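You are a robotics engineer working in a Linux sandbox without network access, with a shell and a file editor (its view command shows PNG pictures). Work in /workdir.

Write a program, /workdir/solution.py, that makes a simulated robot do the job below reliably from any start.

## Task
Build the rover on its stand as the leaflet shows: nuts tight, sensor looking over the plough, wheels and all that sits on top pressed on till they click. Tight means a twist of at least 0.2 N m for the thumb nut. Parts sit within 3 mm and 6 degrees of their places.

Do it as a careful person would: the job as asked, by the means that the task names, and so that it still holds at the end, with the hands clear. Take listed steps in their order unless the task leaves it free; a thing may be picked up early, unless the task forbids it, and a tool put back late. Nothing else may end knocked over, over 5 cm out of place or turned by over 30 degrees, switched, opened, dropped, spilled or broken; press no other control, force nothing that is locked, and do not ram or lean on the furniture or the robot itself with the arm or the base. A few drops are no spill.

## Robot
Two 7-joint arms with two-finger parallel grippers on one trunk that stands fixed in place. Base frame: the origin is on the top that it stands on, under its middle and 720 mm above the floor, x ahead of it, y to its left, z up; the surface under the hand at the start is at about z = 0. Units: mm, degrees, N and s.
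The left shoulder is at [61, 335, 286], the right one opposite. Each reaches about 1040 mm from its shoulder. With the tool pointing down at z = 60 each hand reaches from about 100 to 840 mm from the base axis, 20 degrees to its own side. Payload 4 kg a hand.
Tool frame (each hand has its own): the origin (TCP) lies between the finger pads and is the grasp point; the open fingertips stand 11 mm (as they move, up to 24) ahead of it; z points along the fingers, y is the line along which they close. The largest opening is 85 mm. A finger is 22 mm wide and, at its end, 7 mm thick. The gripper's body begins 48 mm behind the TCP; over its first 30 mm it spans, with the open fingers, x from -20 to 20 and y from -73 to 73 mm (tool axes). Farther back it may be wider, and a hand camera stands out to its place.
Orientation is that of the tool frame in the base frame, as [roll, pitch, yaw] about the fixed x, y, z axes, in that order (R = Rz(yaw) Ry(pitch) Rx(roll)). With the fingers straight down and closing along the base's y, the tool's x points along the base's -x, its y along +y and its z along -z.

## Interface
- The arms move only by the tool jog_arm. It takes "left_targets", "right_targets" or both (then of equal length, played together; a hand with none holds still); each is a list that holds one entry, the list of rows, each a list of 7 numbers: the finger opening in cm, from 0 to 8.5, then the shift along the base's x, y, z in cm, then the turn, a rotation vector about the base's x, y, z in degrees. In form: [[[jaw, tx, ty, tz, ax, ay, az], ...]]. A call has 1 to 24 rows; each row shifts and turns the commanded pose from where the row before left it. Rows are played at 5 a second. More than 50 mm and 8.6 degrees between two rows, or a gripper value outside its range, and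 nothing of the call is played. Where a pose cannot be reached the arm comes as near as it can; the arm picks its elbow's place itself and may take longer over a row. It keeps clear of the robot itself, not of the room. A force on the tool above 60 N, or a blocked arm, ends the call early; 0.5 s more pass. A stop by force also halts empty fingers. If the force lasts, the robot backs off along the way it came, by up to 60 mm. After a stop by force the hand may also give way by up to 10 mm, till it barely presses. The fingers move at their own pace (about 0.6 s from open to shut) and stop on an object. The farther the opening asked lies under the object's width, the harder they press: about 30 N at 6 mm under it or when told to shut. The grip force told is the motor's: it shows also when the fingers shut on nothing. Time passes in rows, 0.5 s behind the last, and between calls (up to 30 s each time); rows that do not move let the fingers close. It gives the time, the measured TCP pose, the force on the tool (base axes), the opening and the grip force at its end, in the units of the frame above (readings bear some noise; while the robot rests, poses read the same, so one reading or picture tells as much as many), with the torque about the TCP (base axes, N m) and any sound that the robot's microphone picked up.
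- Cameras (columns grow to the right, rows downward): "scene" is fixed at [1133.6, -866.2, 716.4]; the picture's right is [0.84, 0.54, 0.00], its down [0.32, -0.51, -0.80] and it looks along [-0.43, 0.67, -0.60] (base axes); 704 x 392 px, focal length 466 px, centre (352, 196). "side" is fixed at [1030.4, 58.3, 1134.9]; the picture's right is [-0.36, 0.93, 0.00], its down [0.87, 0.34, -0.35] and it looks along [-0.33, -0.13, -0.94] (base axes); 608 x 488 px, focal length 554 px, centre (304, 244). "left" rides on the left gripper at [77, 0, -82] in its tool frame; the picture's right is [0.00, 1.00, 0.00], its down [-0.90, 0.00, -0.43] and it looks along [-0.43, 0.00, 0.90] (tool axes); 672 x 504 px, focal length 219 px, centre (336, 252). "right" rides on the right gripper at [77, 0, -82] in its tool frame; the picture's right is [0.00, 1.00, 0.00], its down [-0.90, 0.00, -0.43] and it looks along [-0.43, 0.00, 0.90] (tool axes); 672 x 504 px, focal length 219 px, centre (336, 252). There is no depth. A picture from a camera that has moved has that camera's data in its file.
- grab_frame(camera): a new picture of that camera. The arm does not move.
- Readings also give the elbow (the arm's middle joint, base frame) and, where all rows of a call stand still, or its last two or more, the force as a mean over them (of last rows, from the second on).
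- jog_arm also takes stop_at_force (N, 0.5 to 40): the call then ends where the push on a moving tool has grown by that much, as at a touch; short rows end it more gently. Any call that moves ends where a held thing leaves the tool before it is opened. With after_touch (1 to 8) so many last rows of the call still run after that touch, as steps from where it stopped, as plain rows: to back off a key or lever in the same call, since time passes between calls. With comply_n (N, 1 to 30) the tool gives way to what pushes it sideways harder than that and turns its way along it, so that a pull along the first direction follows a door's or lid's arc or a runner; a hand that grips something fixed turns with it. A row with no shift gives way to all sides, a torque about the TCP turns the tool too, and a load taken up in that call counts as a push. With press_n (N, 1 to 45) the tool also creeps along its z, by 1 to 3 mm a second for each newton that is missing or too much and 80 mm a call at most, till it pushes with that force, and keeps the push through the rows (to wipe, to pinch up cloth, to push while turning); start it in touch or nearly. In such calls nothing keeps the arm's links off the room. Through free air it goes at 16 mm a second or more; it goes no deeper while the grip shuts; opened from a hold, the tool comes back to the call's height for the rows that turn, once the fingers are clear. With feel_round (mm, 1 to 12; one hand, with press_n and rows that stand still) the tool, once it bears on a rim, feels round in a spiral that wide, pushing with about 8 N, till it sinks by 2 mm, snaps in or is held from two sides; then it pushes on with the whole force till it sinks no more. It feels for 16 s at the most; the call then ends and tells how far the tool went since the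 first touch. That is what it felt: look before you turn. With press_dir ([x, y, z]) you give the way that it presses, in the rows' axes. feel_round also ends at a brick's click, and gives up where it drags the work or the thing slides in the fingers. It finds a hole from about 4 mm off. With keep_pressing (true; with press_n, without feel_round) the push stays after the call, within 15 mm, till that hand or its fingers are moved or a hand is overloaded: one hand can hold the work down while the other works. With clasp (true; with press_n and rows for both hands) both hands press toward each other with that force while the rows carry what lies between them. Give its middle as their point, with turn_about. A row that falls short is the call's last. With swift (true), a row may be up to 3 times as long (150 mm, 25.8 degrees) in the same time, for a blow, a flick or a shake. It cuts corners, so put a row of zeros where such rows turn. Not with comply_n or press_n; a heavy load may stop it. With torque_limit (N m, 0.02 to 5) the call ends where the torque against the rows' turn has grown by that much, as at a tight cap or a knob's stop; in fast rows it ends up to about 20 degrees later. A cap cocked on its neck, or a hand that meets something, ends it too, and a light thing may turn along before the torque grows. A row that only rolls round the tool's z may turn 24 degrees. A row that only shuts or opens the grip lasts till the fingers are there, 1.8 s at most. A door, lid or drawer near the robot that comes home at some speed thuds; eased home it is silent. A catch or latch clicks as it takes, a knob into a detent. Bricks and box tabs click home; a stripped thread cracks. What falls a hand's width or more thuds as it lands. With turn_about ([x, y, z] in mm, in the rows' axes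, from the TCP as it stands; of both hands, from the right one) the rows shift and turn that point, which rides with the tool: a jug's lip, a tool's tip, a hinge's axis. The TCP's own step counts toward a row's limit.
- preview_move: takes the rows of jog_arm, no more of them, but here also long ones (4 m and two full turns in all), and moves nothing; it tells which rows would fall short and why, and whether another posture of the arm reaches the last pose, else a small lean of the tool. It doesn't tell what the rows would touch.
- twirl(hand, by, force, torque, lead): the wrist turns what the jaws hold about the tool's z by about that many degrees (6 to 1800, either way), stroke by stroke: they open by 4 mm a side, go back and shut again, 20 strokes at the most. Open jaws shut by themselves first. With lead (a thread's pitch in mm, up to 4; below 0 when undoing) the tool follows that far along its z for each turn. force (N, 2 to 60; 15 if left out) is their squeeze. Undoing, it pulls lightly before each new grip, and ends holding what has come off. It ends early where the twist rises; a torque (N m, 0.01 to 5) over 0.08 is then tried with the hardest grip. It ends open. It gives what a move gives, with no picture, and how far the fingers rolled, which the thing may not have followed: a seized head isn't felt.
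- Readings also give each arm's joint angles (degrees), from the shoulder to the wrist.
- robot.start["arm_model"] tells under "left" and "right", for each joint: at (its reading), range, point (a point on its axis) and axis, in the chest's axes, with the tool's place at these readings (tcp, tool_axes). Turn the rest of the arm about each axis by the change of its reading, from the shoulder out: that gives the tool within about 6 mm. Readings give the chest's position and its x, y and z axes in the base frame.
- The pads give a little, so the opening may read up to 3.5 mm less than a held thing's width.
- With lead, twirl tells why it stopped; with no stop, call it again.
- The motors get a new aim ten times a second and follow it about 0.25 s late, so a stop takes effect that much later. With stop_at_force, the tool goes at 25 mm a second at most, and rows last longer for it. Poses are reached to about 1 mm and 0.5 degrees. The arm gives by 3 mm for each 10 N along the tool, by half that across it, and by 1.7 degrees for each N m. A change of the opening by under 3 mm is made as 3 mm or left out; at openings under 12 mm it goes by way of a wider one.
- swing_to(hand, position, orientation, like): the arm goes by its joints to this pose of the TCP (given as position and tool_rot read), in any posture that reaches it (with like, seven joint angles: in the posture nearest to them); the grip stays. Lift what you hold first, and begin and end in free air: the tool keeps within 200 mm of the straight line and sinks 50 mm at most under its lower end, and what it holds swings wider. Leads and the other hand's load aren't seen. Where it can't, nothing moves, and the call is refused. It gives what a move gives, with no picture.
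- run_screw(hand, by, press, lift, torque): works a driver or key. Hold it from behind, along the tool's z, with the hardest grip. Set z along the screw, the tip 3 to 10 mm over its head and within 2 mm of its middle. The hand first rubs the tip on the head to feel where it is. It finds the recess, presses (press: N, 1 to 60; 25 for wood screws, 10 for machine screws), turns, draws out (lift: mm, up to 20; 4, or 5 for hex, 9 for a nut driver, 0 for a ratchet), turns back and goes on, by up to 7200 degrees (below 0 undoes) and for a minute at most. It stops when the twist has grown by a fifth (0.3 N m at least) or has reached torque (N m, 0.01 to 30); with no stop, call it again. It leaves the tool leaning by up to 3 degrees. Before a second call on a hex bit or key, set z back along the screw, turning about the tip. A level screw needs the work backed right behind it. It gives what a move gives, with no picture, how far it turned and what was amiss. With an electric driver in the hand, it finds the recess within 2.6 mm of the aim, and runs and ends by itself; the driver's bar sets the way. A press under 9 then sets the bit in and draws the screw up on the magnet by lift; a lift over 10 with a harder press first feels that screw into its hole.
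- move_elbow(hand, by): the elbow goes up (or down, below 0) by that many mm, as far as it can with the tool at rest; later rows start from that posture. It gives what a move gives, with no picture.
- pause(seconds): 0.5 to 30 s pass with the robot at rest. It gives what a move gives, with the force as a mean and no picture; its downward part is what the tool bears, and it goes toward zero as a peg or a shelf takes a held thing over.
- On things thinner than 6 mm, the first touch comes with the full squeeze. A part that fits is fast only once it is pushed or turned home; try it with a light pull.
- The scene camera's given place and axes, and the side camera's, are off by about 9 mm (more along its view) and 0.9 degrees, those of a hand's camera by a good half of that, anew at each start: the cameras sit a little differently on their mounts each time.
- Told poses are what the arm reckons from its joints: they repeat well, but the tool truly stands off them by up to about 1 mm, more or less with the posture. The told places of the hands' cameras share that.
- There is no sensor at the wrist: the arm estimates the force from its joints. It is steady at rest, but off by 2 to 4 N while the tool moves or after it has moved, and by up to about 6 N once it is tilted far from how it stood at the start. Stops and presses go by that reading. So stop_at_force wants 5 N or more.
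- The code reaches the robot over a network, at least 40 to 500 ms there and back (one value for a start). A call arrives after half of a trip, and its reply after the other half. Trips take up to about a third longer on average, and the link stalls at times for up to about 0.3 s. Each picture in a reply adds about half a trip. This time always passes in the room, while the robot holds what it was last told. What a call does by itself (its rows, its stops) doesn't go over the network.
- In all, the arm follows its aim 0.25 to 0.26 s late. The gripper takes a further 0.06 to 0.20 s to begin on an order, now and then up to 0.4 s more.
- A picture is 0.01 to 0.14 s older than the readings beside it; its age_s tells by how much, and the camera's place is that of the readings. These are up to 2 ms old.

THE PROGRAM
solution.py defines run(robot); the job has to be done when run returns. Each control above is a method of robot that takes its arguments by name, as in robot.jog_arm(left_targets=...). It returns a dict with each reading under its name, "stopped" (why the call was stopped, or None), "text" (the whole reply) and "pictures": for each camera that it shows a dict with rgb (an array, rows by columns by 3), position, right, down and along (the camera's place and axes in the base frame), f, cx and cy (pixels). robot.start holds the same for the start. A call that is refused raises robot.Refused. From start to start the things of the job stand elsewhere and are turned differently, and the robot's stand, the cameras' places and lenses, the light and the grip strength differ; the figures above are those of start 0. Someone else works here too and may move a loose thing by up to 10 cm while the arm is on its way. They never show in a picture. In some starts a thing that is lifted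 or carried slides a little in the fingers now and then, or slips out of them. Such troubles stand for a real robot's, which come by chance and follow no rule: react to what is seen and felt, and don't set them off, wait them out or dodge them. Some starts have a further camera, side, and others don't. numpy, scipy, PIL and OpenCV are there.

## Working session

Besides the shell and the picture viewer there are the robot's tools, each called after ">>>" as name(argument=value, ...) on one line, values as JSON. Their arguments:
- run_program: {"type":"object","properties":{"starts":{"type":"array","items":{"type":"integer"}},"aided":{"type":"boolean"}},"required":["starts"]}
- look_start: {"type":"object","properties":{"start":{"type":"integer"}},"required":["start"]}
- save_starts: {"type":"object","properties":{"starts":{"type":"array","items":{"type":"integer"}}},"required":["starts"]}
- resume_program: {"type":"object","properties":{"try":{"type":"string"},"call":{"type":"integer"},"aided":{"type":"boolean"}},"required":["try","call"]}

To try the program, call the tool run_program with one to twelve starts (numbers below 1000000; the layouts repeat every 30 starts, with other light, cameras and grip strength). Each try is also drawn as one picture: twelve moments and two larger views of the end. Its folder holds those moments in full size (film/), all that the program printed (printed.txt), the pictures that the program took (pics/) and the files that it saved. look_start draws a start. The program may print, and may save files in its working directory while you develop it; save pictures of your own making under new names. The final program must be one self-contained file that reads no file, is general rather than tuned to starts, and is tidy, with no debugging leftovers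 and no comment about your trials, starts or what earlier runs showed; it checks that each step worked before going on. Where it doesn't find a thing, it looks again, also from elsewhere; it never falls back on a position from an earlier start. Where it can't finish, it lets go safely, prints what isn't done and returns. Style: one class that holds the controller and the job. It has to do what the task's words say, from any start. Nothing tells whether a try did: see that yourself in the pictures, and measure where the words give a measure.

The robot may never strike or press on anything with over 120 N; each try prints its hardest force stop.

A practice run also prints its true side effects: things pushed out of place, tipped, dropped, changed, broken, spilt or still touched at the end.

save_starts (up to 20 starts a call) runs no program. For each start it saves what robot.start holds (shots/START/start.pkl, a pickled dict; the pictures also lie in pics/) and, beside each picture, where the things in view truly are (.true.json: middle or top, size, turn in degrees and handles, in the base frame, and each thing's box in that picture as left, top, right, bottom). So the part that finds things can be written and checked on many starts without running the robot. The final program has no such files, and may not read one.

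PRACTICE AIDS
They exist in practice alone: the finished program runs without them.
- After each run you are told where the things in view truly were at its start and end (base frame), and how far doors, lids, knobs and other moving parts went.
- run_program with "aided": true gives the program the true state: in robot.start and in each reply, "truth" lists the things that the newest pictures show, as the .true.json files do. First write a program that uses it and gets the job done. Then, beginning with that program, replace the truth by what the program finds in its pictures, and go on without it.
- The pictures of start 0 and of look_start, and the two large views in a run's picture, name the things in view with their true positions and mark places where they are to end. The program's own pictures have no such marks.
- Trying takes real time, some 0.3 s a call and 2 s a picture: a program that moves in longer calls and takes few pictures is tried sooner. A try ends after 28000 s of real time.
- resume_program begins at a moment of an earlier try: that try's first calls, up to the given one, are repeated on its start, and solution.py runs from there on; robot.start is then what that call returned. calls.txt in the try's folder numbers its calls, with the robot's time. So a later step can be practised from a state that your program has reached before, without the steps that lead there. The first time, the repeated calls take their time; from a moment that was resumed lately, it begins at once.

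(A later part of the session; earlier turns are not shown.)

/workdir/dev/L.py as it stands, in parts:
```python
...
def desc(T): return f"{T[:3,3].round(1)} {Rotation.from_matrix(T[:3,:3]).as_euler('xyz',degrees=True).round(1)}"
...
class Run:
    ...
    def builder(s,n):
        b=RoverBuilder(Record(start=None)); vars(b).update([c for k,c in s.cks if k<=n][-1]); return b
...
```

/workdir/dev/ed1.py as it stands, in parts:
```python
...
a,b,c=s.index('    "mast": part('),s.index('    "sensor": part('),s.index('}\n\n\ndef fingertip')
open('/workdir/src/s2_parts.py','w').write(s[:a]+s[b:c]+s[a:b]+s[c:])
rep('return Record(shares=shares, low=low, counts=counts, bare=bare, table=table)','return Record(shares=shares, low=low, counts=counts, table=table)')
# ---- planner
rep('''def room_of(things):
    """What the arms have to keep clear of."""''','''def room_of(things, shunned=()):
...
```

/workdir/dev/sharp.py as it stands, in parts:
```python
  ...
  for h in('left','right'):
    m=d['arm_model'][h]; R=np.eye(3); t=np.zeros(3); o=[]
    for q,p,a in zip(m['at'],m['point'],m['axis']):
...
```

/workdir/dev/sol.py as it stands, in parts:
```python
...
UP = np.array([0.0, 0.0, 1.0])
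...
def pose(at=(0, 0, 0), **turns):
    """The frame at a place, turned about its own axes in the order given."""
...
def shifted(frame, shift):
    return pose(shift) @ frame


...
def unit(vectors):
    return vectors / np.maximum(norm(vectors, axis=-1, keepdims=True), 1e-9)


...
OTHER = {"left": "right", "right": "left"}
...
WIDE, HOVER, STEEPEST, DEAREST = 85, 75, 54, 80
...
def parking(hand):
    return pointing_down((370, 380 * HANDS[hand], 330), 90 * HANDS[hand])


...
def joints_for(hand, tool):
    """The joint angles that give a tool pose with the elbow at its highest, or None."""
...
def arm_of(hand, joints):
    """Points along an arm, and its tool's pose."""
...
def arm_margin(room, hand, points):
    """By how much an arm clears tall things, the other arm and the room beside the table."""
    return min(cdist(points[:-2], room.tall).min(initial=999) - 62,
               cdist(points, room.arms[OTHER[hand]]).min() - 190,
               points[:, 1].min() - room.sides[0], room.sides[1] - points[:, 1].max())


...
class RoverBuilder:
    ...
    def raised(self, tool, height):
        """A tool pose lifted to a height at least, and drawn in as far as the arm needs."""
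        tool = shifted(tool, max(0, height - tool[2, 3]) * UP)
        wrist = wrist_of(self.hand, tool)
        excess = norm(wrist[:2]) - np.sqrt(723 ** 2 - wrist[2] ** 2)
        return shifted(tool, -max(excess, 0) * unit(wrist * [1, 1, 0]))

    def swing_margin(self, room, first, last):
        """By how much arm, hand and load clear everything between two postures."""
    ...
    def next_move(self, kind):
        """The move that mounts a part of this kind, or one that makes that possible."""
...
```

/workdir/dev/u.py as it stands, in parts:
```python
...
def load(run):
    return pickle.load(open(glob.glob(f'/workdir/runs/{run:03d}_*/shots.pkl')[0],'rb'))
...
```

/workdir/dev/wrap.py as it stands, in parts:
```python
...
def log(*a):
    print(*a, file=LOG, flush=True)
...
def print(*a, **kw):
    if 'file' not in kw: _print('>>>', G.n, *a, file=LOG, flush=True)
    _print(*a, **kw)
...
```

>>> run_program(starts=[10,11,12,13,14,15,26,27], aided=true)

```text
start 10: the program ran to its end; ended at 2354 s after 951 calls; force stops 0; side effects: none; picture: runs/015_start10/film.png
truly, at the start (base frame, mm): drive motor middle [729.0, -441.0, 16.0], turned -82.0 degrees; drive motor middle [670.0, -449.0, 16.0], turned -82.0 degrees; motor clamp middle [558.0, -407.0, 9.0], turned -56.0 degrees; drive motor middle [735.0, 125.0, 16.0], turned -75.0 degrees; drive motor middle [677.0, 110.0, 16.0], turned -75.0 degrees; motor clamp middle [895.0, -141.0, 9.0], turned -95.0 degrees; rover battery middle [816.0, -270.0, 13.0], turned -72.0 degrees; thumb nut middle [486.0, -378.0, 8.0], turned -64.0 degrees; thumb nut middle [464.0, -219.0, 8.0], turned -162.0 degrees; rover wheel middle [657.0, -280.0, 33.0], turned 78.0 degrees; rover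 wheel middle [690.0, 0.0, 33.0], turned 91.0 degrees; rover wheel middle [565.0, -260.0, 33.0], turned 78.0 degrees; rover wheel middle [596.0, -1.0, 33.0], turned 91.0 degrees; deck middle [445.0, -485.0, 8.0], turned 123.0 degrees; controller middle [814.0, 164.0, 12.0], turned -87.0 degrees; plough middle [467.0, 99.0, 17.0], turned -85.0 degrees
truly, at the end (base frame, mm): drive motor middle [704.0, -192.0, 42.0], turned 10.0 degrees; drive motor middle [579.0, -191.0, 42.0], turned 25.0 degrees; motor clamp middle [580.0, -150.0, 54.0], turned -90.0 degrees; drive motor middle [704.0, -109.0, 42.0], turned 179.0 degrees; drive motor middle [579.0, -108.0, 42.0], turned 156.0 degrees; motor clamp middle [703.0, -151.0, 54.0], turned -91.0 degrees; rover battery middle [642.0, -150.0, 43.0], turned -90.0 degrees; thumb nut middle [579.0, -149.0, 70.0], turned -60.0 degrees; thumb nut middle [703.0, -150.0, 70.0], turned 167.0 degrees; rover wheel middle [703.0, -225.0, 42.0], turned 0.0 degrees; rover wheel middle [704.0, -76.0, 42.0], turned 179.0 degrees; rover wheel middle [578.0, -223.0, 42.0], turned -1.0 degrees; rover wheel middle [580.0, -75.0, 42.0], turned 180.0 degrees; deck middle [641.0, -150.0, 74.0], turned 90.0 degrees; controller middle [641.0, -150.0, 84.0], turned -90.0 degrees; plough middle [751.0, -150.0, 37.0], turned 90.0 degrees
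Trying again: the fingers missed the clamp.
Trying again: swing_to was refused: it found no way there; nothing moved.
Trying again: the sensor isn't where it was.
Trying again: the sensor isn't where it was.
Trying again: the sensor isn't where it was.
Trying again: the sensor isn't where it was.
Trying again: the sensor isn't where it was.
Trying again: the sensor isn't where it was.
Stopped: the sensor couldn't be mounted.
Not mounted: 1 x sensor, 1 x mast.
built 16 t 2353.8 real 1976 cpu 241 MB 417

start 11: the program ran to its end; ended at 342 s after 172 calls; force stops 0; side effects: none; picture: runs/015_start11/film.png
truly, at the start (base frame, mm): drive motor middle [646.0, -419.0, 16.0], turned -114.0 degrees; drive motor middle [591.0, -395.0, 16.0], turned -114.0 degrees; motor clamp middle [720.0, -231.0, 9.0], turned -179.0 degrees; drive motor middle [764.0, 147.0, 16.0], turned -89.0 degrees; drive motor middle [704.0, 146.0, 16.0], turned -89.0 degrees; motor clamp middle [836.0, -111.0, 9.0], turned 135.0 degrees; rover battery middle [846.0, -339.0, 13.0], turned -144.0 degrees; thumb nut middle [582.0, -482.0, 8.0], turned 152.0 degrees; thumb nut middle [882.0, 78.0, 8.0], turned -78.0 degrees; rover wheel middle [744.0, -301.0, 33.0], turned 97.0 degrees; rover wheel middle [703.0, 49.0, 33.0], turned 112.0 degrees; rover wheel middle [651.0, -313.0, 33.0], turned 97.0 degrees; rover wheel middle [616.0, 13.0, 33.0], turned 112.0 degrees; deck middle [756.0, -551.0, 8.0], turned 108.0 degrees; controller middle [749.0, 275.0, 12.0], turned -48.0 degrees; plough middle [516.0, 286.0, 14.0], turned 76.0 degrees
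truly, at the end (base frame, mm): drive motor middle [703.0, -191.0, 42.0], turned -81.0 degrees; drive motor middle [579.0, -191.0, 42.0], turned -81.0 degrees; motor clamp middle [720.0, -231.0, 9.0], turned -179.0 degrees; drive motor middle [703.0, -108.0, 42.0], turned 180.0 degrees; drive motor middle [579.0, -109.0, 42.0], turned -98.0 degrees; motor clamp middle [422.0, 291.0, 9.0], turned 90.0 degrees; rover battery middle [846.0, -339.0, 13.0], turned -144.0 degrees; thumb nut middle [582.0, -482.0, 8.0], turned 152.0 degrees; thumb nut middle [882.0, 78.0, 8.0], turned -78.0 degrees; rover wheel middle [744.0, -301.0, 33.0], turned 97.0 degrees; rover wheel middle [703.0, 49.0, 33.0], turned 112.0 degrees; rover wheel middle [651.0, -313.0, 33.0], turned 97.0 degrees; rover wheel middle [616.0, 13.0, 33.0], turned 112.0 degrees; deck middle [756.0, -551.0, 8.0], turned 108.0 degrees; controller middle [749.0, 275.0, 12.0], turned -48.0 degrees; plough middle [516.0, 286.0, 14.0], turned 76.0 degrees
Trying again: swing_to was refused: it found no way there; nothing moved.
Trying again: the left hand can't get there.
Trying again: the left hand can't get there.
Trying again: the left hand can't get there.
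Trying again: the left hand can't get there.
Trying again: the left hand can't get there.
Trying again: the left hand can't get there.
Trying again: the left hand can't get there.
Trying again: the left hand can't get there.
Trying again: the left hand can't get there.
Trying again: the left hand can't get there.
Trying again: the left hand can't get there.
Stopped: the clamp couldn't be mounted.
Stopped: the left hand can't get there.
Not mounted: 2 x clamp, 2 x nut, 4 x wheel, 1 x battery, 1 x deck, 1 x controller, 1 x plough, 1 x sensor, 1 x mast.
built 4 t 342.1 real 396 cpu 75 MB 392

start 12: the program ran to its end; ended at 1063 s after 426 calls; force stops 0; side effects: none; picture: runs/015_start12/film.png
truly, at the start (base frame, mm): drive motor middle [619.0, -467.0, 16.0], turned -104.0 degrees; drive motor middle [560.0, -453.0, 16.0], turned -104.0 degrees; motor clamp middle [796.0, -292.0, 9.0], turned -48.0 degrees; drive motor middle [810.0, 148.0, 16.0], turned -68.0 degrees; drive motor middle [754.0, 126.0, 16.0], turned -68.0 degrees; motor clamp middle [422.0, 173.0, 9.0], turned -102.0 degrees; rover battery middle [769.0, -498.0, 13.0], turned 154.0 degrees; thumb nut middle [726.0, -63.0, 8.0], turned 158.0 degrees; thumb nut middle [512.0, 315.0, 8.0], turned -48.0 degrees; rover wheel middle [613.0, -330.0, 33.0], turned 84.0 degrees; rover wheel middle [749.0, -4.0, 33.0], turned 92.0 degrees; rover wheel middle [519.0, -321.0, 33.0], turned 84.0 degrees; rover wheel middle [655.0, -7.0, 33.0], turned 92.0 degrees; deck middle [403.0, -472.0, 8.0], turned 52.0 degrees; controller middle [857.0, 291.0, 12.0], turned -36.0 degrees; plough middle [522.0, 143.0, 21.0], turned 91.0 degrees
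truly, at the end (base frame, mm): drive motor middle [703.0, -193.0, 42.0], turned -180.0 degrees; drive motor middle [579.0, -192.0, 42.0], turned 173.0 degrees; motor clamp middle [703.0, -151.0, 54.0], turned 90.0 degrees; drive motor middle [703.0, -110.0, 42.0], turned 178.0 degrees; drive motor middle [580.0, -109.0, 42.0], turned 159.0 degrees; motor clamp middle [579.0, -150.0, 54.0], turned -90.0 degrees; rover battery middle [769.0, -498.0, 13.0], turned 154.0 degrees; thumb nut middle [573.0, -5.0, 8.0], turned -53.0 degrees; thumb nut middle [579.0, -150.0, 70.0], turned -178.0 degrees; rover wheel middle [613.0, -330.0, 33.0], turned 84.0 degrees; rover wheel middle [749.0, -4.0, 33.0], turned 92.0 degrees; rover wheel middle [519.0, -321.0, 33.0], turned 84.0 degrees; rover wheel middle [655.0, -7.0, 33.0], turned 92.0 degrees; deck middle [403.0, -472.0, 8.0], turned 52.0 degrees; controller middle [857.0, 291.0, 12.0], turned -36.0 degrees; plough middle [522.0, 143.0, 21.0], turned 91.0 degrees
Trying again: the fingers missed the nut.
Trying again: the nut slipped out of the fingers.
Stopped: the nut couldn't be mounted.
Not mounted: 1 x nut, 4 x wheel, 1 x battery, 1 x deck, 1 x controller, 1 x plough, 1 x sensor, 1 x mast.
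built 7 t 1062.8 real 916 cpu 125 MB 358

start 13: the program ran to its end; ended at 1367 s after 549 calls; force stops 0; side effects: none; picture: runs/015_start13/film.png
truly, at the start (base frame, mm): drive motor middle [742.0, -424.0, 16.0], turned -81.0 degrees; drive motor middle [683.0, -433.0, 16.0], turned -81.0 degrees; motor clamp middle [612.0, -429.0, 9.0], turned -82.0 degrees; drive motor middle [779.0, 101.0, 16.0], turned -82.0 degrees; drive motor middle [720.0, 93.0, 16.0], turned -82.0 degrees; motor clamp middle [783.0, 274.0, 9.0], turned -59.0 degrees; rover battery middle [824.0, -334.0, 13.0], turned -71.0 degrees; thumb nut middle [662.0, -592.0, 8.0], turned 41.0 degrees; thumb nut middle [595.0, 260.0, 8.0], turned 95.0 degrees; rover wheel middle [705.0, -319.0, 33.0], turned 67.0 degrees; rover wheel middle [733.0, 15.0, 33.0], turned 90.0 degrees; rover wheel middle [618.0, -282.0, 33.0], turned 67.0 degrees; rover wheel middle [639.0, 15.0, 33.0], turned 90.0 degrees; deck middle [507.0, -505.0, 8.0], turned -60.0 degrees; controller middle [759.0, -57.0, 12.0], turned -97.0 degrees; plough middle [536.0, 45.0, 17.0], turned 65.0 degrees
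truly, at the end (base frame, mm): drive motor middle [250.0, 320.0, 29.0], turned -93.0 degrees; drive motor middle [332.0, 227.0, 29.0], turned -39.0 degrees; motor clamp middle [281.0, 347.0, 40.0], turned -139.0 degrees; drive motor middle [395.0, 282.0, 29.0], turned 132.0 degrees; drive motor middle [312.0, 374.0, 29.0], turned 12.0 degrees; motor clamp middle [363.0, 254.0, 40.0], turned -139.0 degrees; rover battery middle [824.0, -334.0, 13.0], turned -71.0 degrees; thumb nut middle [364.0, 254.0, 57.0], turned -40.0 degrees; thumb nut middle [281.0, 347.0, 57.0], turned -70.0 degrees; rover wheel middle [308.0, 205.0, 29.0], turned -48.0 degrees; rover wheel middle [454.0, 355.0, 29.0], turned -100.0 degrees; rover wheel middle [226.0, 298.0, 29.0], turned 129.0 degrees; rover wheel middle [419.0, 304.0, 29.0], turned -45.0 degrees; deck middle [507.0, -505.0, 8.0], turned -60.0 degrees; controller middle [759.0, -57.0, 12.0], turned -97.0 degrees; plough middle [447.0, 112.0, 14.0], turned -41.0 degrees
Trying again: the fingers missed the clamp.
Trying again: the wheel doesn't sit in its place.
Trying again: the right hand met something on its way.
Trying again: the right hand met something on its way.
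Trying again: the right hand can't get there.
Trying again: swing_to was refused: it found no way there; nothing moved.
Trying again: the left hand met something on its way.
Trying again: swing_to was refused: it found no way there; nothing moved.
Trying again: swing_to was refused: it found no way there; nothing moved.
Trying again: the left hand can't get there.
Trying again: the left hand can't get there.
Trying again: the left hand can't get there.
Trying again: the left hand can't get there.
Stopped: the wheel couldn't be mounted.
Stopped: the left hand can't get there.
Not mounted: 2 x wheel, 1 x battery, 1 x deck, 1 x controller, 1 x plough, 1 x sensor, 1 x mast.
built 10 t 1366.7 real 1299 cpu 100 MB 358

start 14: the program ran to its end; ended at 1772 s after 751 calls; force stops 0; side effects: none; picture: runs/015_start14/film.png
truly, at the start (base frame, mm): drive motor middle [683.0, -108.0, 16.0], turned -75.0 degrees; drive motor middle [626.0, -124.0, 16.0], turned -75.0 degrees; motor clamp middle [438.0, -29.0, 9.0], turned -117.0 degrees; drive motor middle [754.0, 445.0, 16.0], turned -84.0 degrees; drive motor middle [694.0, 439.0, 16.0], turned -84.0 degrees; motor clamp middle [479.0, 325.0, 9.0], turned 151.0 degrees; rover battery middle [588.0, -241.0, 13.0], turned 31.0 degrees; thumb nut middle [467.0, 66.0, 8.0], turned 86.0 degrees; thumb nut middle [655.0, 293.0, 8.0], turned -177.0 degrees; rover wheel middle [627.0, 41.0, 33.0], turned 83.0 degrees; rover wheel middle [685.0, 354.0, 33.0], turned 87.0 degrees; rover wheel middle [534.0, 53.0, 33.0], turned 83.0 degrees; rover wheel middle [591.0, 359.0, 33.0], turned 87.0 degrees; deck middle [787.0, -217.0, 8.0], turned -73.0 degrees; controller middle [806.0, 599.0, 12.0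], turned -21.0 degrees; plough middle [466.0, 545.0, 14.0], turned -74.0 degrees
truly, at the end (base frame, mm): drive motor middle [573.0, 6.0, 34.0], turned -57.0 degrees; drive motor middle [472.0, 77.0, 41.0], turned -106.0 degrees; motor clamp middle [496.0, 109.0, 57.0], turned -126.0 degrees; drive motor middle [520.0, 144.0, 52.0], turned 123.0 degrees; drive motor middle [621.0, 73.0, 45.0], turned 77.0 degrees; motor clamp middle [596.0, 37.0, 51.0], turned 55.0 degrees; rover battery middle [546.0, 74.0, 43.0], turned 54.0 degrees; thumb nut middle [495.0, 107.0, 74.0], turned 50.0 degrees; thumb nut middle [596.0, 35.0, 67.0], turned 119.0 degrees; rover wheel middle [554.0, -21.0, 30.0], turned -117.0 degrees; rover wheel middle [640.0, 99.0, 49.0], turned 60.0 degrees; rover wheel middle [454.0, 51.0, 37.0], turned -108.0 degrees; rover wheel middle [539.0, 170.0, 56.0], turned 72.0 degrees; deck middle [545.0, 71.0, 74.0], turned 54.0 degrees; controller middle [545.0, 69.0, 84.0], turned -126.0 degrees; plough middle [433.0, -220.0, 13.0], turned -90.0 degrees
Trying again: the plough isn't where it was.
Trying again: the plough doesn't go into its seat.
Trying again: the plough isn't where it was.
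Trying again: the plough doesn't go into its seat.
Trying again: swing_to was refused: it found no way there; nothing moved.
Trying again: swing_to was refused: it found no way there; nothing moved.
Trying again: the plough isn't where it was.
Trying again: the plough doesn't go into its seat.
Trying again: the plough isn't where it was.
Trying again: the plough doesn't go into its seat.
Stopped: the plough couldn't be mounted.
Not mounted: 1 x plough, 1 x sensor, 1 x mast.
built 15 t 1771.5 real 1623 cpu 112 MB 395

start 15: the program ran to its end; ended at 1071 s after 413 calls; force stops 0; side effects: none; picture: runs/015_start15/film.png
truly, at the start (base frame, mm): drive motor middle [868.0, -293.0, 16.0], turned -102.0 degrees; drive motor middle [809.0, -280.0, 16.0], turned -102.0 degrees; motor clamp middle [560.0, -522.0, 9.0], turned -112.0 degrees; drive motor middle [735.0, 128.0, 16.0], turned -87.0 degrees; drive motor middle [675.0, 125.0, 16.0], turned -87.0 degrees; motor clamp middle [775.0, 338.0, 9.0], turned 43.0 degrees; rover battery middle [728.0, -592.0, 13.0], turned -30.0 degrees; thumb nut middle [656.0, -469.0, 8.0], turned 96.0 degrees; thumb nut middle [549.0, 17.0, 8.0], turned -8.0 degrees; rover wheel middle [636.0, -316.0, 33.0], turned 88.0 degrees; rover wheel middle [736.0, -25.0, 33.0], turned 90.0 degrees; rover wheel middle [542.0, -313.0, 33.0], turned 88.0 degrees; rover wheel middle [642.0, -25.0, 33.0], turned 90.0 degrees; deck middle [415.0, -486.0, 8.0], turned -40.0 degrees; controller middle [860.0, 131.0, 12.0], turned -118.0 degrees; plough middle [516.0, 150.0, 21.0], turned 90.0 degrees
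truly, at the end (base frame, mm): drive motor middle [702.0, -192.0, 42.0], turned -1.0 degrees; drive motor middle [578.0, -190.0, 42.0], turned -1.0 degrees; motor clamp middle [579.0, -149.0, 54.0], turned -92.0 degrees; drive motor middle [703.0, -109.0, 42.0], turned 9.0 degrees; drive motor middle [580.0, -107.0, 42.0], turned 49.0 degrees; motor clamp middle [703.0, -151.0, 54.0], turned 90.0 degrees; rover battery middle [728.0, -592.0, 13.0], turned -30.0 degrees; thumb nut middle [694.0, -265.0, 8.0], turned 1.0 degrees; thumb nut middle [579.0, -149.0, 70.0], turned -41.0 degrees; rover wheel middle [636.0, -316.0, 33.0], turned 88.0 degrees; rover wheel middle [736.0, -25.0, 33.0], turned 90.0 degrees; rover wheel middle [542.0, -313.0, 33.0], turned 88.0 degrees; rover wheel middle [642.0, -25.0, 33.0], turned 90.0 degrees; deck middle [415.0, -486.0, 8.0], turned -40.0 degrees; controller middle [860.0, 131.0, 12.0], turned -118.0 degrees; plough middle [516.0, 150.0, 21.0], turned 90.0 degrees
Trying again: the nut slipped out of the fingers.
Stopped: the nut couldn't be mounted.
Not mounted: 1 x nut, 4 x wheel, 1 x battery, 1 x deck, 1 x controller, 1 x plough, 1 x sensor, 1 x mast.
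built 7 t 1071.0 real 979 cpu 131 MB 395

start 26: the program ran to its end; ended at 1483 s after 663 calls; force stops 0; side effects: none; picture: runs/015_start26/film.png
truly, at the start (base frame, mm): drive motor middle [832.0, -408.0, 16.0], turned -55.0 degrees; drive motor middle [783.0, -443.0, 16.0], turned -55.0 degrees; motor clamp middle [618.0, -257.0, 9.0], turned -172.0 degrees; drive motor middle [719.0, 96.0, 16.0], turned -97.0 degrees; drive motor middle [659.0, 103.0, 16.0], turned -97.0 degrees; motor clamp middle [861.0, -191.0, 9.0], turned 115.0 degrees; rover battery middle [721.0, -549.0, 13.0], turned 5.0 degrees; thumb nut middle [476.0, -388.0, 8.0], turned -16.0 degrees; thumb nut middle [480.0, -101.0, 8.0], turned -111.0 degrees; rover wheel middle [685.0, -352.0, 33.0], turned 103.0 degrees; rover wheel middle [744.0, 16.0, 33.0], turned 92.0 degrees; rover wheel middle [593.0, -373.0, 33.0], turned 103.0 degrees; rover wheel middle [650.0, 12.0, 33.0], turned 92.0 degrees; deck middle [538.0, -514.0, 8.0], turned 91.0 degrees; controller middle [869.0, 39.0, 12.0], turned -88.0 degrees; plough middle [467.0, 77.0, 17.0], turned -86.0 degrees
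truly, at the end (base frame, mm): drive motor middle [703.0, -191.0, 42.0], turned -1.0 degrees; drive motor middle [579.0, -192.0, 42.0], turned -1.0 degrees; motor clamp middle [704.0, -151.0, 54.0], turned -90.0 degrees; drive motor middle [703.0, -109.0, 42.0], turned 37.0 degrees; drive motor middle [580.0, -109.0, 42.0], turned 39.0 degrees; motor clamp middle [579.0, -150.0, 54.0], turned -91.0 degrees; rover battery middle [642.0, -150.0, 43.0], turned 90.0 degrees; thumb nut middle [703.0, -150.0, 70.0], turned -43.0 degrees; thumb nut middle [579.0, -150.0, 70.0], turned -137.0 degrees; rover wheel middle [703.0, -224.0, 42.0], turned -7.0 degrees; rover wheel middle [703.0, -77.0, 42.0], turned 180.0 degrees; rover wheel middle [579.0, -225.0, 42.0], turned 180.0 degrees; rover wheel middle [580.0, -76.0, 42.0], turned 0.0 degrees; deck middle [641.0, -150.0, 74.0], turned 89.0 degrees; controller middle [641.0, -150.0, 84.0], turned -91.0 degrees; plough middle [751.0, -150.0, 37.0], turned 90.0 degrees
Trying again: swing_to was refused: it found no way there; nothing moved.
Trying again: the fingers missed the clamp.
Trying again: swing_to was refused: it found no way there; nothing moved.
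Trying again: swing_to was refused: it found no way there; nothing moved.
Trying again: swing_to was refused: it found no way there; nothing moved.
The rover is built.
built 18 t 1482.5 real 1414 cpu 82 MB 423

start 27: the program ran to its end; ended at 1699 s after 651 calls; force stops 0; side effects: none; picture: runs/015_start27/film.png
truly, at the start (base frame, mm): drive motor middle [813.0, -368.0, 16.0], turned -90.0 degrees; drive motor middle [753.0, -368.0, 16.0], turned -90.0 degrees; motor clamp middle [454.0, -456.0, 9.0], turned -86.0 degrees; drive motor middle [618.0, 85.0, 16.0], turned -97.0 degrees; drive motor middle [559.0, 92.0, 16.0], turned -97.0 degrees; motor clamp middle [833.0, 149.0, 9.0], turned 84.0 degrees; rover battery middle [325.0, -520.0, 13.0], turned -145.0 degrees; thumb nut middle [477.0, -75.0, 8.0], turned 62.0 degrees; thumb nut middle [439.0, -317.0, 8.0], turned -81.0 degrees; rover wheel middle [629.0, -372.0, 33.0], turned 83.0 degrees; rover wheel middle [747.0, -22.0, 33.0], turned 98.0 degrees; rover wheel middle [536.0, -361.0, 33.0], turned 83.0 degrees; rover wheel middle [654.0, -35.0, 33.0], turned 98.0 degrees; deck middle [655.0, -539.0, 8.0], turned -122.0 degrees; controller middle [749.0, 65.0, 12.0], turned 165.0 degrees; plough middle [459.0, 190.0, 14.0], turned -71.0 degrees
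truly, at the end (base frame, mm): drive motor middle [529.0, -241.0, 42.0], turned 0.0 degrees; drive motor middle [653.0, -240.0, 42.0], turned 21.0 degrees; motor clamp middle [530.0, -199.0, 54.0], turned -90.0 degrees; drive motor middle [530.0, -158.0, 42.0], turned 36.0 degrees; drive motor middle [653.0, -158.0, 42.0], turned 138.0 degrees; motor clamp middle [653.0, -198.0, 54.0], turned 90.0 degrees; rover battery middle [592.0, -199.0, 43.0], turned -90.0 degrees; thumb nut middle [529.0, -200.0, 70.0], turned 7.0 degrees; thumb nut middle [653.0, -199.0, 70.0], turned -46.0 degrees; rover wheel middle [654.0, -273.0, 42.0], turned 0.0 degrees; rover wheel middle [529.0, -125.0, 42.0], turned -180.0 degrees; rover wheel middle [529.0, -274.0, 42.0], turned 0.0 degrees; rover wheel middle [653.0, -125.0, 42.0], turned 0.0 degrees; deck middle [591.0, -199.0, 74.0], turned -90.0 degrees; controller middle [591.0, -199.0, 84.0], turned 90.0 degrees; plough middle [702.0, -199.0, 37.0], turned 90.0 degrees
Trying again: the left hand met something on its way.
Trying again: the clamp slipped out of the fingers.
Trying again: the plough isn't where it was.
The rover is built.
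built 18 t 1698.6 real 1492 cpu 100 MB 485
```

```bash
cd /workdir; python dev/sum.py 15 | grep -v "can't get there\|Not mounted" | grep -v '^ *$' | sed 's/Trying again: //'| cut -c1-900
```

```text
== 015_start10 | 24mot f f | 63mot f | 91mot slid#107 f | 120mot 30/0 | 148cla | 174cla>T 45/45 slid#190 | 195cla
   207 the fingers missed the clamp.
   | 216cla | 243nuttttt | 275nuttttt | 309whe f* | 337whe f* | 365whe f* | 392whe f* | 421bat>T 24/24 slid#437 | 442bat | 469dec f* | 495con 24/24 f* | 524plo
   REFUSED swing_to {'hand': 'right', 'position': [750.2950307507257, -179.32304095308885, 180.0], 'orientation': [-179.99999763619826, 12.000000912305666, -90.00957188901998], 'like': [7.1285103900057285, 65.21267751916977, -0.0, 21
   538 swing_to was refused: it found no way there; nothing moved.
   | 546plo 24/24 f* | 574sen>T | 592sen
   597 the sensor isn't where it was.
   | 651sen>D
   655 the sensor isn't where it was.
   | 663sen
   667 the sensor isn't where it was.
   | 675sen>D
   679 the sensor isn't where it was.
   | 687sen>T 45/45
   690 the sensor isn't where it was.
   | 698sen>T 53/37
   702 the sensor isn't where it was.
   | 756sen>D P | 818sen>D P | 879sen>D P | 940sen>D P
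   948 Stopped: the sensor couldn't be mounted.
   950 built 16 t 2353.8 real 1976 cpu 241 MB 417
== 015_start11 | 24mot f | 52mot f | 80mot f | 108mot 32/12 f | 137cla>T 35/35
   REFUSED swing_to {'hand': 'left', 'position': [438.98071375205353, 171.79987236215663, 220.0], 'orientation': [180.0, 35.000008444109724, -45.0], 'like': [29.35270866741942, 43.18213196992439, 0.0, 69.08816132064868, 9.08587009063
   151 swing_to was refused: it found no way there; nothing moved.
   | 160cla
   | 161cla
   | 162cla
   | 163cla
   | 164cla
   | 165cla
   | 166cla
   | 167cla
   | 168cla
   | 169cla
   | 170cla
   171 Stopped: the clamp couldn't be mounted.
   171 built 4 t 342.1 real 396 cpu 75 MB 392
== 015_start12 | 24mot | 51mot slid#66 | 78mot slid#94 slid#97 | 106mot>T 19/12 | 126mot f | 157cla slid#171 | 183cla slid#198 | 210nut>T
   221 the fingers missed the nut.
   | 230nut>T STOP#244
   244 the nut slipped out of the fingers.
   | 252nut>T low#267 | 272nut low#289tttt | 309nut>D 24/24 P | 325nut>D P | 340nut>D 24/24 P | 355nut>D P | 370nut>D P | 385nut>D P | 400nut>D P | 416nut>D P
   424 Stopped: the nut couldn't be mounted.
   426 built 7 t 1062.8 real 916 cpu 125 MB 358
== 015_start13 | 24mot f | 52mot f | 80mot | 108mot 30/0 | 136cla | 162cla>T | 184cla
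   197 the fingers missed the clamp.
   | 206cla slid#224 | 233nut low#245 low#248tttt | 265nut>T 24/24 | 287nut low#304 ftttt | 325whe f* | 353whe f* | 381whe f P*
   417 the wheel doesn't sit in its place.
   | 471whe STOP#488
   488 the right hand met something on its way.
   slid#491 STOP#493
   493 the right hand met something on its way.
   slid#497
   | 512whe>T 53/53
   REFUSED swing_to {'hand': 'left', 'position': [630.6476570796539, 90.91479611667708, 180.0], 'orientation': [180.0, -52.999967591068994, -1.2722218725854067e-14], 'like': [36.46907732824439, 34.264391639500396, 0.0, 114.0001180220
   526 swing_to was refused: it found no way there; nothing moved.
   low#529 STOP#531
   531 the left hand met something on its way.
   REFUSED swing_to {'hand': 'left', 'position': [419.8788805352341, 303.77946105453685, 150.0], 'orientation': [179.9973282127661, -51.62833647896213, 89.98194264551137], 'like': [36.77067442928777, 40.87124645338512, 0.0, 105.55807
   533 swing_to was refused: it found no way there; nothing moved.
   REFUSED swing_to {'hand': 'left', 'position': [424.9597994136078, 305.78370791333, 150.0], 'orientation': [179.9973282127661, -51.62833647896216, 134.98194264551137], 'like': [20.05640192244686, 51.930866177655446, 0.0, 78.3354357
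   534 swing_to was refused: it found no way there; nothing moved.
   low#537 | 542whe
   | 543whe
   | 544whe
   | 545whe
   546 Stopped: the wheel couldn't be mounted.
   546 built 10 t 1366.7 real 1299 cpu 100 MB 358
== 015_start14 | 24mot f | 53mot f | 82mot | 110mot 19/12 slid#125 f | 138cla | 165cla | 192nuttttt | 227nuttttt | 260whe f* | 285whe f* | 313whe f P* | 340whe f* | 368bat | 396dec 24/24 slid#411 f* | 424con 24/24 low#440 low#443 f* slid#449 | 453plo>T 41/24 low#468 | 474plo
   477 the plough isn't where it was.
   | 485plo 32/12 f P* f P f P
   535 the plough doesn't go into its seat.
  <pop> slid#539 | 544plo
   547 the plough isn't where it was.
   | 555plo 31/12 f f f
   602 the plough doesn't go into its seat.
   REFUSED swing_to {'hand': 'left', 'position': [363.52403446875445, -186.01279237870563, 400.0], 'orientation': [-178.44492042447825, 13.75265358888109, 45.50246016296589], 'like': [52.4345227882851, 46.01712561862672, 0.0, 21.0447
   604 swing_to was refused: it found no way there; nothing moved.
   REFUSED swing_to {'hand': 'left', 'position': [413.2136543213958, -243.20768559670964, 125.6425204908041], 'orientation': [-178.44492042447823, 13.75265358888109, 90.50246016296592], 'like': [54.150648877655144, 51.10131115123513,
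   605 swing_to was refused: it found no way there; nothing moved.
   | 613plo
   616 the plough isn't where it was.
   | 624plo 29/0 f f f
   671 the plough doesn't go into its seat.
   | 680plo
   683 the plough isn't where it was.
   | 691plo 29/0 f f f
   738 the plough doesn't go into its seat.
   739 Stopped: the plough couldn't be mounted.
   749 built 15 t 1771.5 real 1623 cpu 112 MB 395
== 015_start15 | 24mot f | 53mot f | 82mot 19/12 | 109mot 30/0 f | 137cla | 164cla>T | 186cla | 212nuttttt | 246nut STOP#260<thud>
   260 the nut slipped out of the fingers.
   | 268nut>D 24/24 P | 283nut>D 24/24 P | 298nut>D P | 313nut>D P | 328nut>D P | 343nut>D P | 358nut>D P | 373nut>D P | 388nut>D P | 403nut>D P
   411 Stopped: the nut couldn't be mounted.
   413 built 7 t 1071.0 real 979 cpu 131 MB 395
== 015_start26 | 24mot f | 53mot f | 82mot 19/12 f low#106 | 110mot 19/12 | 137cla | 164cla>T 35/35
   REFUSED swing_to {'hand': 'right', 'position': [536.5756386692939, 6.374637615259564, 120.0], 'orientation': [180.0, -34.9999923115416, 45.0], 'like': [30.989969809503897, 33.94109841521531, -0.0, 112.32276696039202, 86.7570116555
   178 swing_to was refused: it found no way there; nothing moved.
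   | 186cla
   200 the fingers missed the clamp.
   | 209cla slid#227 | 236nuttttt | 270nut low#284 ftttt | 305whe f* | 333whe slid#349 f* | 362whe f* | 390whe f P f* | 429bat | 455dec f P* | 481con>T 35/35
   REFUSED swing_to {'hand': 'left', 'position': [539.6439429238302, 10.155056022135469, 120.0], 'orientation': [180.0, -34.99994946464159, -45.00000000000003], 'like': [28.755326721545167, 33.48739513261688, 0.0, 113.38842246735314,
   495 swing_to was refused: it found no way there; nothing moved.
   slid#498 | 503con slid#520 f* | 532plo 24/24
   REFUSED swing_to {'hand': 'right', 'position': [756.6910213949812, -126.97177047975131, 180.0], 'orientation': [-179.99999850982687, 23.99999605454605, -89.97028968826369], 'like': [6.3179265813749454, 66.85302123494668, -0.0, 21.
   545 swing_to was refused: it found no way there; nothing moved.
   REFUSED swing_to {'hand': 'right', 'position': [427.5000000000001, 233.15492917974314, 150.0], 'orientation': [-180.0, 24.00000018958197, -90.0], 'like': [49.95489754786952, 44.723907412668304, -0.0, 74.20585595075383, -21.9626331
   546 swing_to was refused: it found no way there; nothing moved.
   low#549 | 554plo 24/24 f* | 582sen 24/24 f f* | 621mas f*
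   659 The rover is built.
   659 built 18 t 1482.5 real 1414 cpu 82 MB 423
== 015_start27 | 25mot slid#40 | 52mot STOP#68
   68 the left hand met something on its way.
   slid#71 | 76mot f | 106mot slid#121 f | 134mot | 161cla STOP#173
   173 the clamp slipped out of the fingers.
   | 181cla slid#203 | 207cla>T 24/24 slid#223 | 228cla | 258nuttttt | 290nuttttt | 324whe f* | 352whe slid#367 f* | 380whe f* | 408whe f P* | 437bat slid#452 | 464dec f* | 489con f* | 517plo>T 36/12 | 537plo
   542 the plough isn't where it was.
   | 550plo 31/12 f* | 578sen slid#593 f* | 606mas f*
   651 The rover is built.
   651 built 18 t 1698.6 real 1492 cpu 100 MB 485
```

```bash
cd /workdir; cat > dev/lg.sh <<'E'
#!/bin/bash
# lg.sh run start from to
awk -v a=$3 -v b=$4 '{ if (match($0,/[#@][0-9]+|^>>> [0-9]+/)) { s=substr($0,RSTART,RLENGTH); gsub(/[^0-9]/,"",s); n=s+0 } if (n>=a && n<=b) print }' /workdir/runs/$(printf %03d $1)_start$2/log.txt | sed "s/stopped in row [0-9]* ([a-z]* hand)://; s/jog_arm //; s/measure_load/ld/; s/^ *//; s/'//g; s/stop_at_force/stop/; s/-0\.0/0/g; s/\([ [|]\)0\.0/\10/g; s/the force on the.*/force/" | cut -c1-${5:-170}
E
chmod +x dev/lg.sh; dev/lg.sh 15 13 381 417; dev/lg.sh 15 14 485 540 | grep -v "^ld"
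```

```text
is_seated #381 wheel 0.54 [-0.3 -0.7 -0.5|0.6 0.4 0.5] truth[-0.2 -0.9  0.7]
@381 t1033.5 wheel: wheel from [638.8  15.7  34. ] to [702.5 -75.1  42.3] right cost 7 lean 0/0 w57.6 open 74/74 SEAT
approach #384 wheel 0.59 [0.9 0 0|0 0 0.3] truth[-0.7 -1.3 -1. ]
ld #396 wheel 0.60 [-0.1 -0.8 0|0 0.5 -0.1] truth[-0.5 -1.5 -0.7]
ld #396 wheel 0.58 [-0.1 -0.8 0.1|0 0.6 -0.1] truth[-0.5 -1.5 -0.6]
rover #396 0.57 [1.0 0.4 -0.4|0.1 -0.1 -0.3]
ld #399 wheel 0.46 [0.4 -0.3 0|0 0 -0.1] truth[-0.7 -0.8 -0.8]
ld #399 wheel 0.47 [0 -0.3 0.6|0 0.4 -0.1] truth[-0.7 -1.2 -0.3]
rover #399 0.52 [1.0 0.1 -0.3|0 0.1 -0.3]
#404 t1078.4 {press_n: 25, feel_round: 3} off [3.1 -0.8 0.2|0.4 -0.9 -0.7] F [-1.3, 0.5, -2.3] w 57.5  it sank and bears  
ld #405 wheel 0.42 [-0.5 0.2 0|0 0.3 0] truth[-1.4 -1.  -0.5]
ld #405 wheel 0.41 [2.1 0.2 -1.4|0 2.4 0] truth[-1.3  1.6 -1.9]
rover #405 0.54 [1.5 -0.5 -0.2|0.1 0 -0.9]
#406 t1080.6 {press_n: 35} off [1.6 -1.8 5.2|2.2 -1.6 0.1] F [6.1, 31.2, -3.6] w 57.5 None HEARD snap 
is_seated #410 wheel 0.42 [-0.5 1.3 2.7|0.7 -0.2 -0.4] truth[-0.3 -3.   3.4]
is_seated #413 wheel 0.52 [-0.4 -1.0 4.5|0.9 -0.1 0.5] truth[ 0.1 -1.4  0.1]
>>> 417 Trying again: the wheel doesnt sit in its place.
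@485 t1172.5 plough: plough from [501.7 -61.    2.6] to [708.7 200.1  19.7] left cost 19 lean 32/12 w4 open 20/20 SEAT
approach #488 plough 0.63 [0.6 0.6 0|0.3 0 0.2] truth[ 0.3 -0.1 -0.9]
rover #500 0.42 [-2.5 -0.7 1.3|0.2 0.1 1.6]
rover #503 0.21 [1.4 -0.3 2.2|0.1 -0.1 1.4]
#507 t1212.2 {stop: 6} off [1.5 -0.4 13.7|0.1 0.1 -0.3] F [1.3, 1.5, 1.9] w 4.0  force
#508 t1228.4 {press_n: 25, feel_round: 3} off [-0.4 2.9 2.6|1.0 2.4 1.1] F [0.9, 0.2, 4.2] w 4.0  it sank and bears   
rover #509 0.31 [-0.4 -0.7 1.2|0.1 0 1.4]
#510 t1230.6 {press_n: 35} off [0.5 0.7 1.1|-1.2 1.2 0.9] F [-13.8, 4.0, 35.2] w 4.0 None  
#511 t1231.8 {} off [0.2 0.7 0.9|-1.6 1.2 0.9] F [-2.8, 1.7, 11.8] w 4.0 None HEARD snap 
rover #512 0.34 [-0.2 -0.4 1.9|0 0 1.2]
rover #515 0.17 [1.1 -0.2 -0.6|0 0 1.6]
#519 t1239.8 {stop: 6} off [-0.3 -0.6 8.5|0.2 -0.1 -0.1] F [5.1, 1.4, -0.6] w 4.4  force
#520 t1247.1 {press_n: 25, feel_round: 3} off [-1.2 -0.2 2.3|0.4 0.1 0.1] F [0.3, 3.0, 1.0] w 4.0  it sank and bears   
rover #521 0.37 [-0.7 -0.8 0.6|0.1 -0.1 0.2]
#522 t1249.3 {press_n: 35} off [0.2 -0.6 2.1|-0.4 -0.1 -0.1] F [-16.1, 6.6, 34.3] w 4.0 None  
rover #524 0.37 [-0.5 -1.0 0.3|0.3 -0.1 -0.1]
rover #527 0.15 [0.3 -1.4 2.1|0.1 -0.1 -0.4]
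#531 t1258.5 {stop: 6} off [2.2 0.2 10.2|0.4 -0.4 0] F [1.8, 1.9, 0.5] w 4.0  force
#532 t1269.5 {press_n: 25, feel_round: 3} off [-0.6 0.1 3.5|0.5 -0.3 0.2] F [2.1, 2.6, 0.2] w 4.0  it sank and bears   
rover #533 0.36 [-1.0 -0.7 0.4|0.1 -0.2 0.5]
#534 t1271.7 {press_n: 35} off [0.2 0.2 3.4|-0.5 -0.5 0.2] F [-15.3, 6.2, 35.0] w 4.0 None  
>>> 535 Trying again: the plough doesnt go into its seat.
#538 t1279.3 swing_to {} off [-281.5 -320.1 83.8|-0.1 0.1 0] F [2.9, 1.6, 2.3] w 4.4 None HEARD pop 
```

```bash
cd /workdir/dev; cat > v1.py <<'E'
from L import *
import re,ast
for i in (10,11,14,26):
  R=Run(f'015_start{i}'); L=open(R.d+'/log.txt').read().split('\n')
  for k,l in enumerate(L):
    if 'REFUSED' in l:
        kw=ast.literal_eval(l[l.index('{'):l.index('}')+1]); n=int(L[k+1].split()[1]); h=kw['hand']
        m=[m for m in R.views if m['n']<=n][-1]; T=m['tool']
        if n-m['n']>5: T=shifted(T@pose(HOVER*UP),HOVER*UP)
        b=R.builder(n); b.hand=h; T=b.raised(T,kw['position'][2]); a=joints_for(h,T); z=np.array(kw['like'])
        if a is None: print(i,n,'none');continue
        P=[arm_of(h,j) for j in np.linspace(a,z,30)]; O=arm_of(OTHER[h],joints_for(OTHER[h],parking(OTHER[h])))[0]
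        C=np.array([p[1][:3,3] for p in P]); d=unit(C[-1]-C[0])
        print(i,n,a.round(),z.round(),'other',round(min(cdist(p[0],O).min() for p in P)),'dev',round(norm(np.cross(C-C[0],d),axis=1).max()),'sink',round(min(C[0,2],C[-1,2])-C[:,2].min()))
print([j['range'] for j in pickle.load(open('/workdir/shots/3/start.pkl','rb'))['arm_model']['right']['joints']])
E
python v1.py
```

```text
10 538 [53. 54. -0. 45.  8. 89. 42.] [  7.  65.  -0.  21. -12.  92. -98.] other 207 dev 39 sink 5
11 151 [  25.   66.    0.   21.  -12.   60. -158.] [ 29.  43.   0.  69.   9. 102.  15.] other 469 dev 53 sink 52
14 604 none
14 605 [15. 60.  0. 43. 13. 80. 71.] [  54.   51.    0.   62.  -11.   57. -139.] other 188 dev 59 sink 8
26 178 [ 18.  63.  -0.  47.  31.  47. -59.] [ 31.  34.  -0. 112.  87.  -8. -75.] other 451 dev 56 sink 0
26 495 [ 25.  68.   0.  34.  21.  48. -37.] [ 29.  33.   0. 113.  85.  -9. -72.] other 467 dev 38 sink 0
26 545 [52. 53. -0. 51. 16. 95. 40.] [  6.  67.  -0.  21. -24.  89. -97.] other 216 dev 37 sink 22
26 546 [52. 55. -0. 53. 16. 91. 39.] [  50.   45.   -0.   74.  -22.   44. -126.] other 216 dev 31 sink 26Traceback (most recent call last):
  File "/workdir/dev/v1.py", line 15, in <module>
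    print([j['range'] for j in pickle.load(open('/workdir/shots/3/start.pkl','rb'))['arm_model']['right']['joints']])
                               ~~~~~~~~~~~~~~~~~~~~~~~~~~~~~~~~~~~~~~~~~~~~~~~~~~~~~~~~~~~~~~~~~~~~~~~~~~^^^^^^^^^^
KeyError: 'joints'
```

```bash
cd /workdir/dev; ./lg.sh 15 11 151 161; cat > v1.py <<'E'
from L import *
print([j['range'] for j in pickle.load(open('/workdir/shots/3/start.pkl','rb'))['arm_model']['right']] if 0 else str(pickle.load(open('/workdir/shots/3/start.pkl','rb'))['arm_model']['right'])[:420])
R=Run('015_start11'); b=R.builder(160); m=[m for m in R.views if m['n']<=160][-1]; T=shifted(m['tool'],-75*UP)@pose(-75*UP); h='left'
p=b.next_move('clamp'); print(desc(T),joints_for(h,T),p.hand,joints_for(h,parking(h)))
room=b.room(); b.state={'left_width':50}
for H in (150,270,400):
    a=joints_for(h,b.raised(T,H)); z=joints_for(h,b.raised(parking(h),H)); print(a,z)
    if a is not None: print([round(arm_margin(room,h,arm_of(h,j)[0])) for j in np.linspace(a,z,12)],b.swing_margin(room,a,z))
E
python v1.py; ./lg.sh 15 10 186 217;  ./lg.sh 15 13 184 207; ./lg.sh 15 12 210 231
```

```text
>>> 151 Trying again: swing_to was refused: it found no way there; nothing moved.
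ld #154 clamp 0.58 [0.5 -0.6 0|0 0.4 0] truth[ 0.7 -0.6 -0.6]
ld #154 clamp 0.61 [-0.7 -0.4 1.4|0.1 0.2 0.1] truth[ 0.5  1.1 -0.1]
#158 t308.0 {stop: 5} off [0.6 100.1 1.1|-0.1 0.2 135.1] F [-3.7, 0.9, 1.8] w 33.9  force
@160 t311.0 clamp: clamp from [420.  290.8   0. ] to [ 579.3 -149.3   45. ] left cost 6 lean 12/12 w34 open 50/50 SEAT
>>> 160 Trying again: the left hand cant get there.
@161 t313.6 clamp: clamp from [420.  290.8   0. ] to [ 579.3 -149.3   45. ] left cost 6 lean 12/12 w34 open 50/50 SEAT
>>> 161 Trying again: the left hand cant get there.
{'at': [122.72, -41.74, 77.89, 95.88, 40.72, 93.47, 134.17], 'range': [[-175.0, 175.0], [-126.0, 126.0], [-175.0, 175.0], [2.0, 145.0], [-175.0, 175.0], [-117.0, 117.0], [-175.0, 175.0]], 'point': [[60.0, -330.0, -128.3], [64.5, -327.1, 0.0], [145.6, -441.5, 157.0], [217.7, -556.1, 318.1], [359.4, -404.1, 335.3], [433.1, -328.3, 341.9], [433.2, -328.0, 174.5]], 'axis': [[0.0, 0.0, 1.0], [-0.8413, -0.5406, 0.0], [-0.3
[419.7 360.8 206.9] [180.   34.8  90.2] [-30.02  24.95   0.   106.07 -31.57  71.04 -43.8 ] left [ -9.16   0.94   0.   101.37   0.    77.68  99.16]
[-30.02  24.95   0.   106.07 -31.57  71.04 -43.8 ] [ -9.16   0.94   0.   101.37   0.    77.68  99.16]
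[-27, -12, 3, 18, 33, 48, 62, 77, 91, 105, 118, 131] -26.657443760737124
[-30.02  19.82   0.   100.26 -30.14  80.45 -49.58] [ -9.16   0.94   0.   101.37   0.    77.68  99.16]
[-27, -11, 4, 20, 35, 50, 64, 79, 92, 106, 119, 131] -26.657443760737124
[-30.02  14.15   0.    83.1  -30.21 100.24 -61.  ] [-9.16 -0.04  0.   89.51  0.   90.53 99.16]
[-27, -11, 5, 21, 36, 51, 65, 79, 93, 106, 119, 131] -26.657443760737124
ld #190 clamp 0.43 [5.1 0.4 0|0.2 -0.2 -0.1] truth[-0.3  2.  -5.5]
ld #190 clamp 0.67 [3.4 -0.1 6.0|-0.1 0 0.1] truth[ 0.2 -1.   0. ]
@195 t399.4 clamp: clamp from [ 460.  -109.8    0. ] to [ 702.7 -149.8   45. ] right cost 4 lean 0/0 w34 open 50/50 SEAT
approach #199 clamp 0.65 [0.2 0.2 0|0 0 -0.1] truth[ 0.8 -0.4  0.1]
>>> 207 Trying again: the fingers missed the clamp.
@216 t449.5 clamp: clamp from [457.8 -49.9   0.4] to [ 702.7 -149.8   45. ] right cost 4 lean 0/0 w34 open 50/50 SEAT
@184 t327.0 clamp: clamp from [420.  230.9   0. ] to [ 702.6 -149.    45. ] right cost 6 lean 12/12 w34 open 50/50 SEAT
approach #189 clamp 0.73 [2.2 0.1 0|0 0 0.1] truth[-0.2 -1.   0.1]
>>> 197 Trying again: the fingers missed the clamp.
@206 t375.9 clamp: clamp from [479.9 279.1   1. ] to [ 702.6 -149.    45. ] right cost 7 lean 12/12 w34 open 50/50 SEAT
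is_seated #210 clamp 0.76 [0.2 0 -0.6|-0.3 0.2 0.2] truth[ 0.4 -0.   0.6]
@210 t379.7 nut: nut from [511.4 314.9  -0.2] to [420.  109.9   0. ] left cost 3 lean 0/0 w28 open 44/44 TABLE
approach #214 nut 0.51 [0.3 -0.5 0|0 0 0] truth[0.2 0.5 0.8]
>>> 221 Trying again: the fingers missed the nut.
@230 t414.5 nut: nut from [580.3 282.8   0.1] to [420.  109.9   0. ] left cost 3 lean 12/12 w28 open 44/44 TABLE
```

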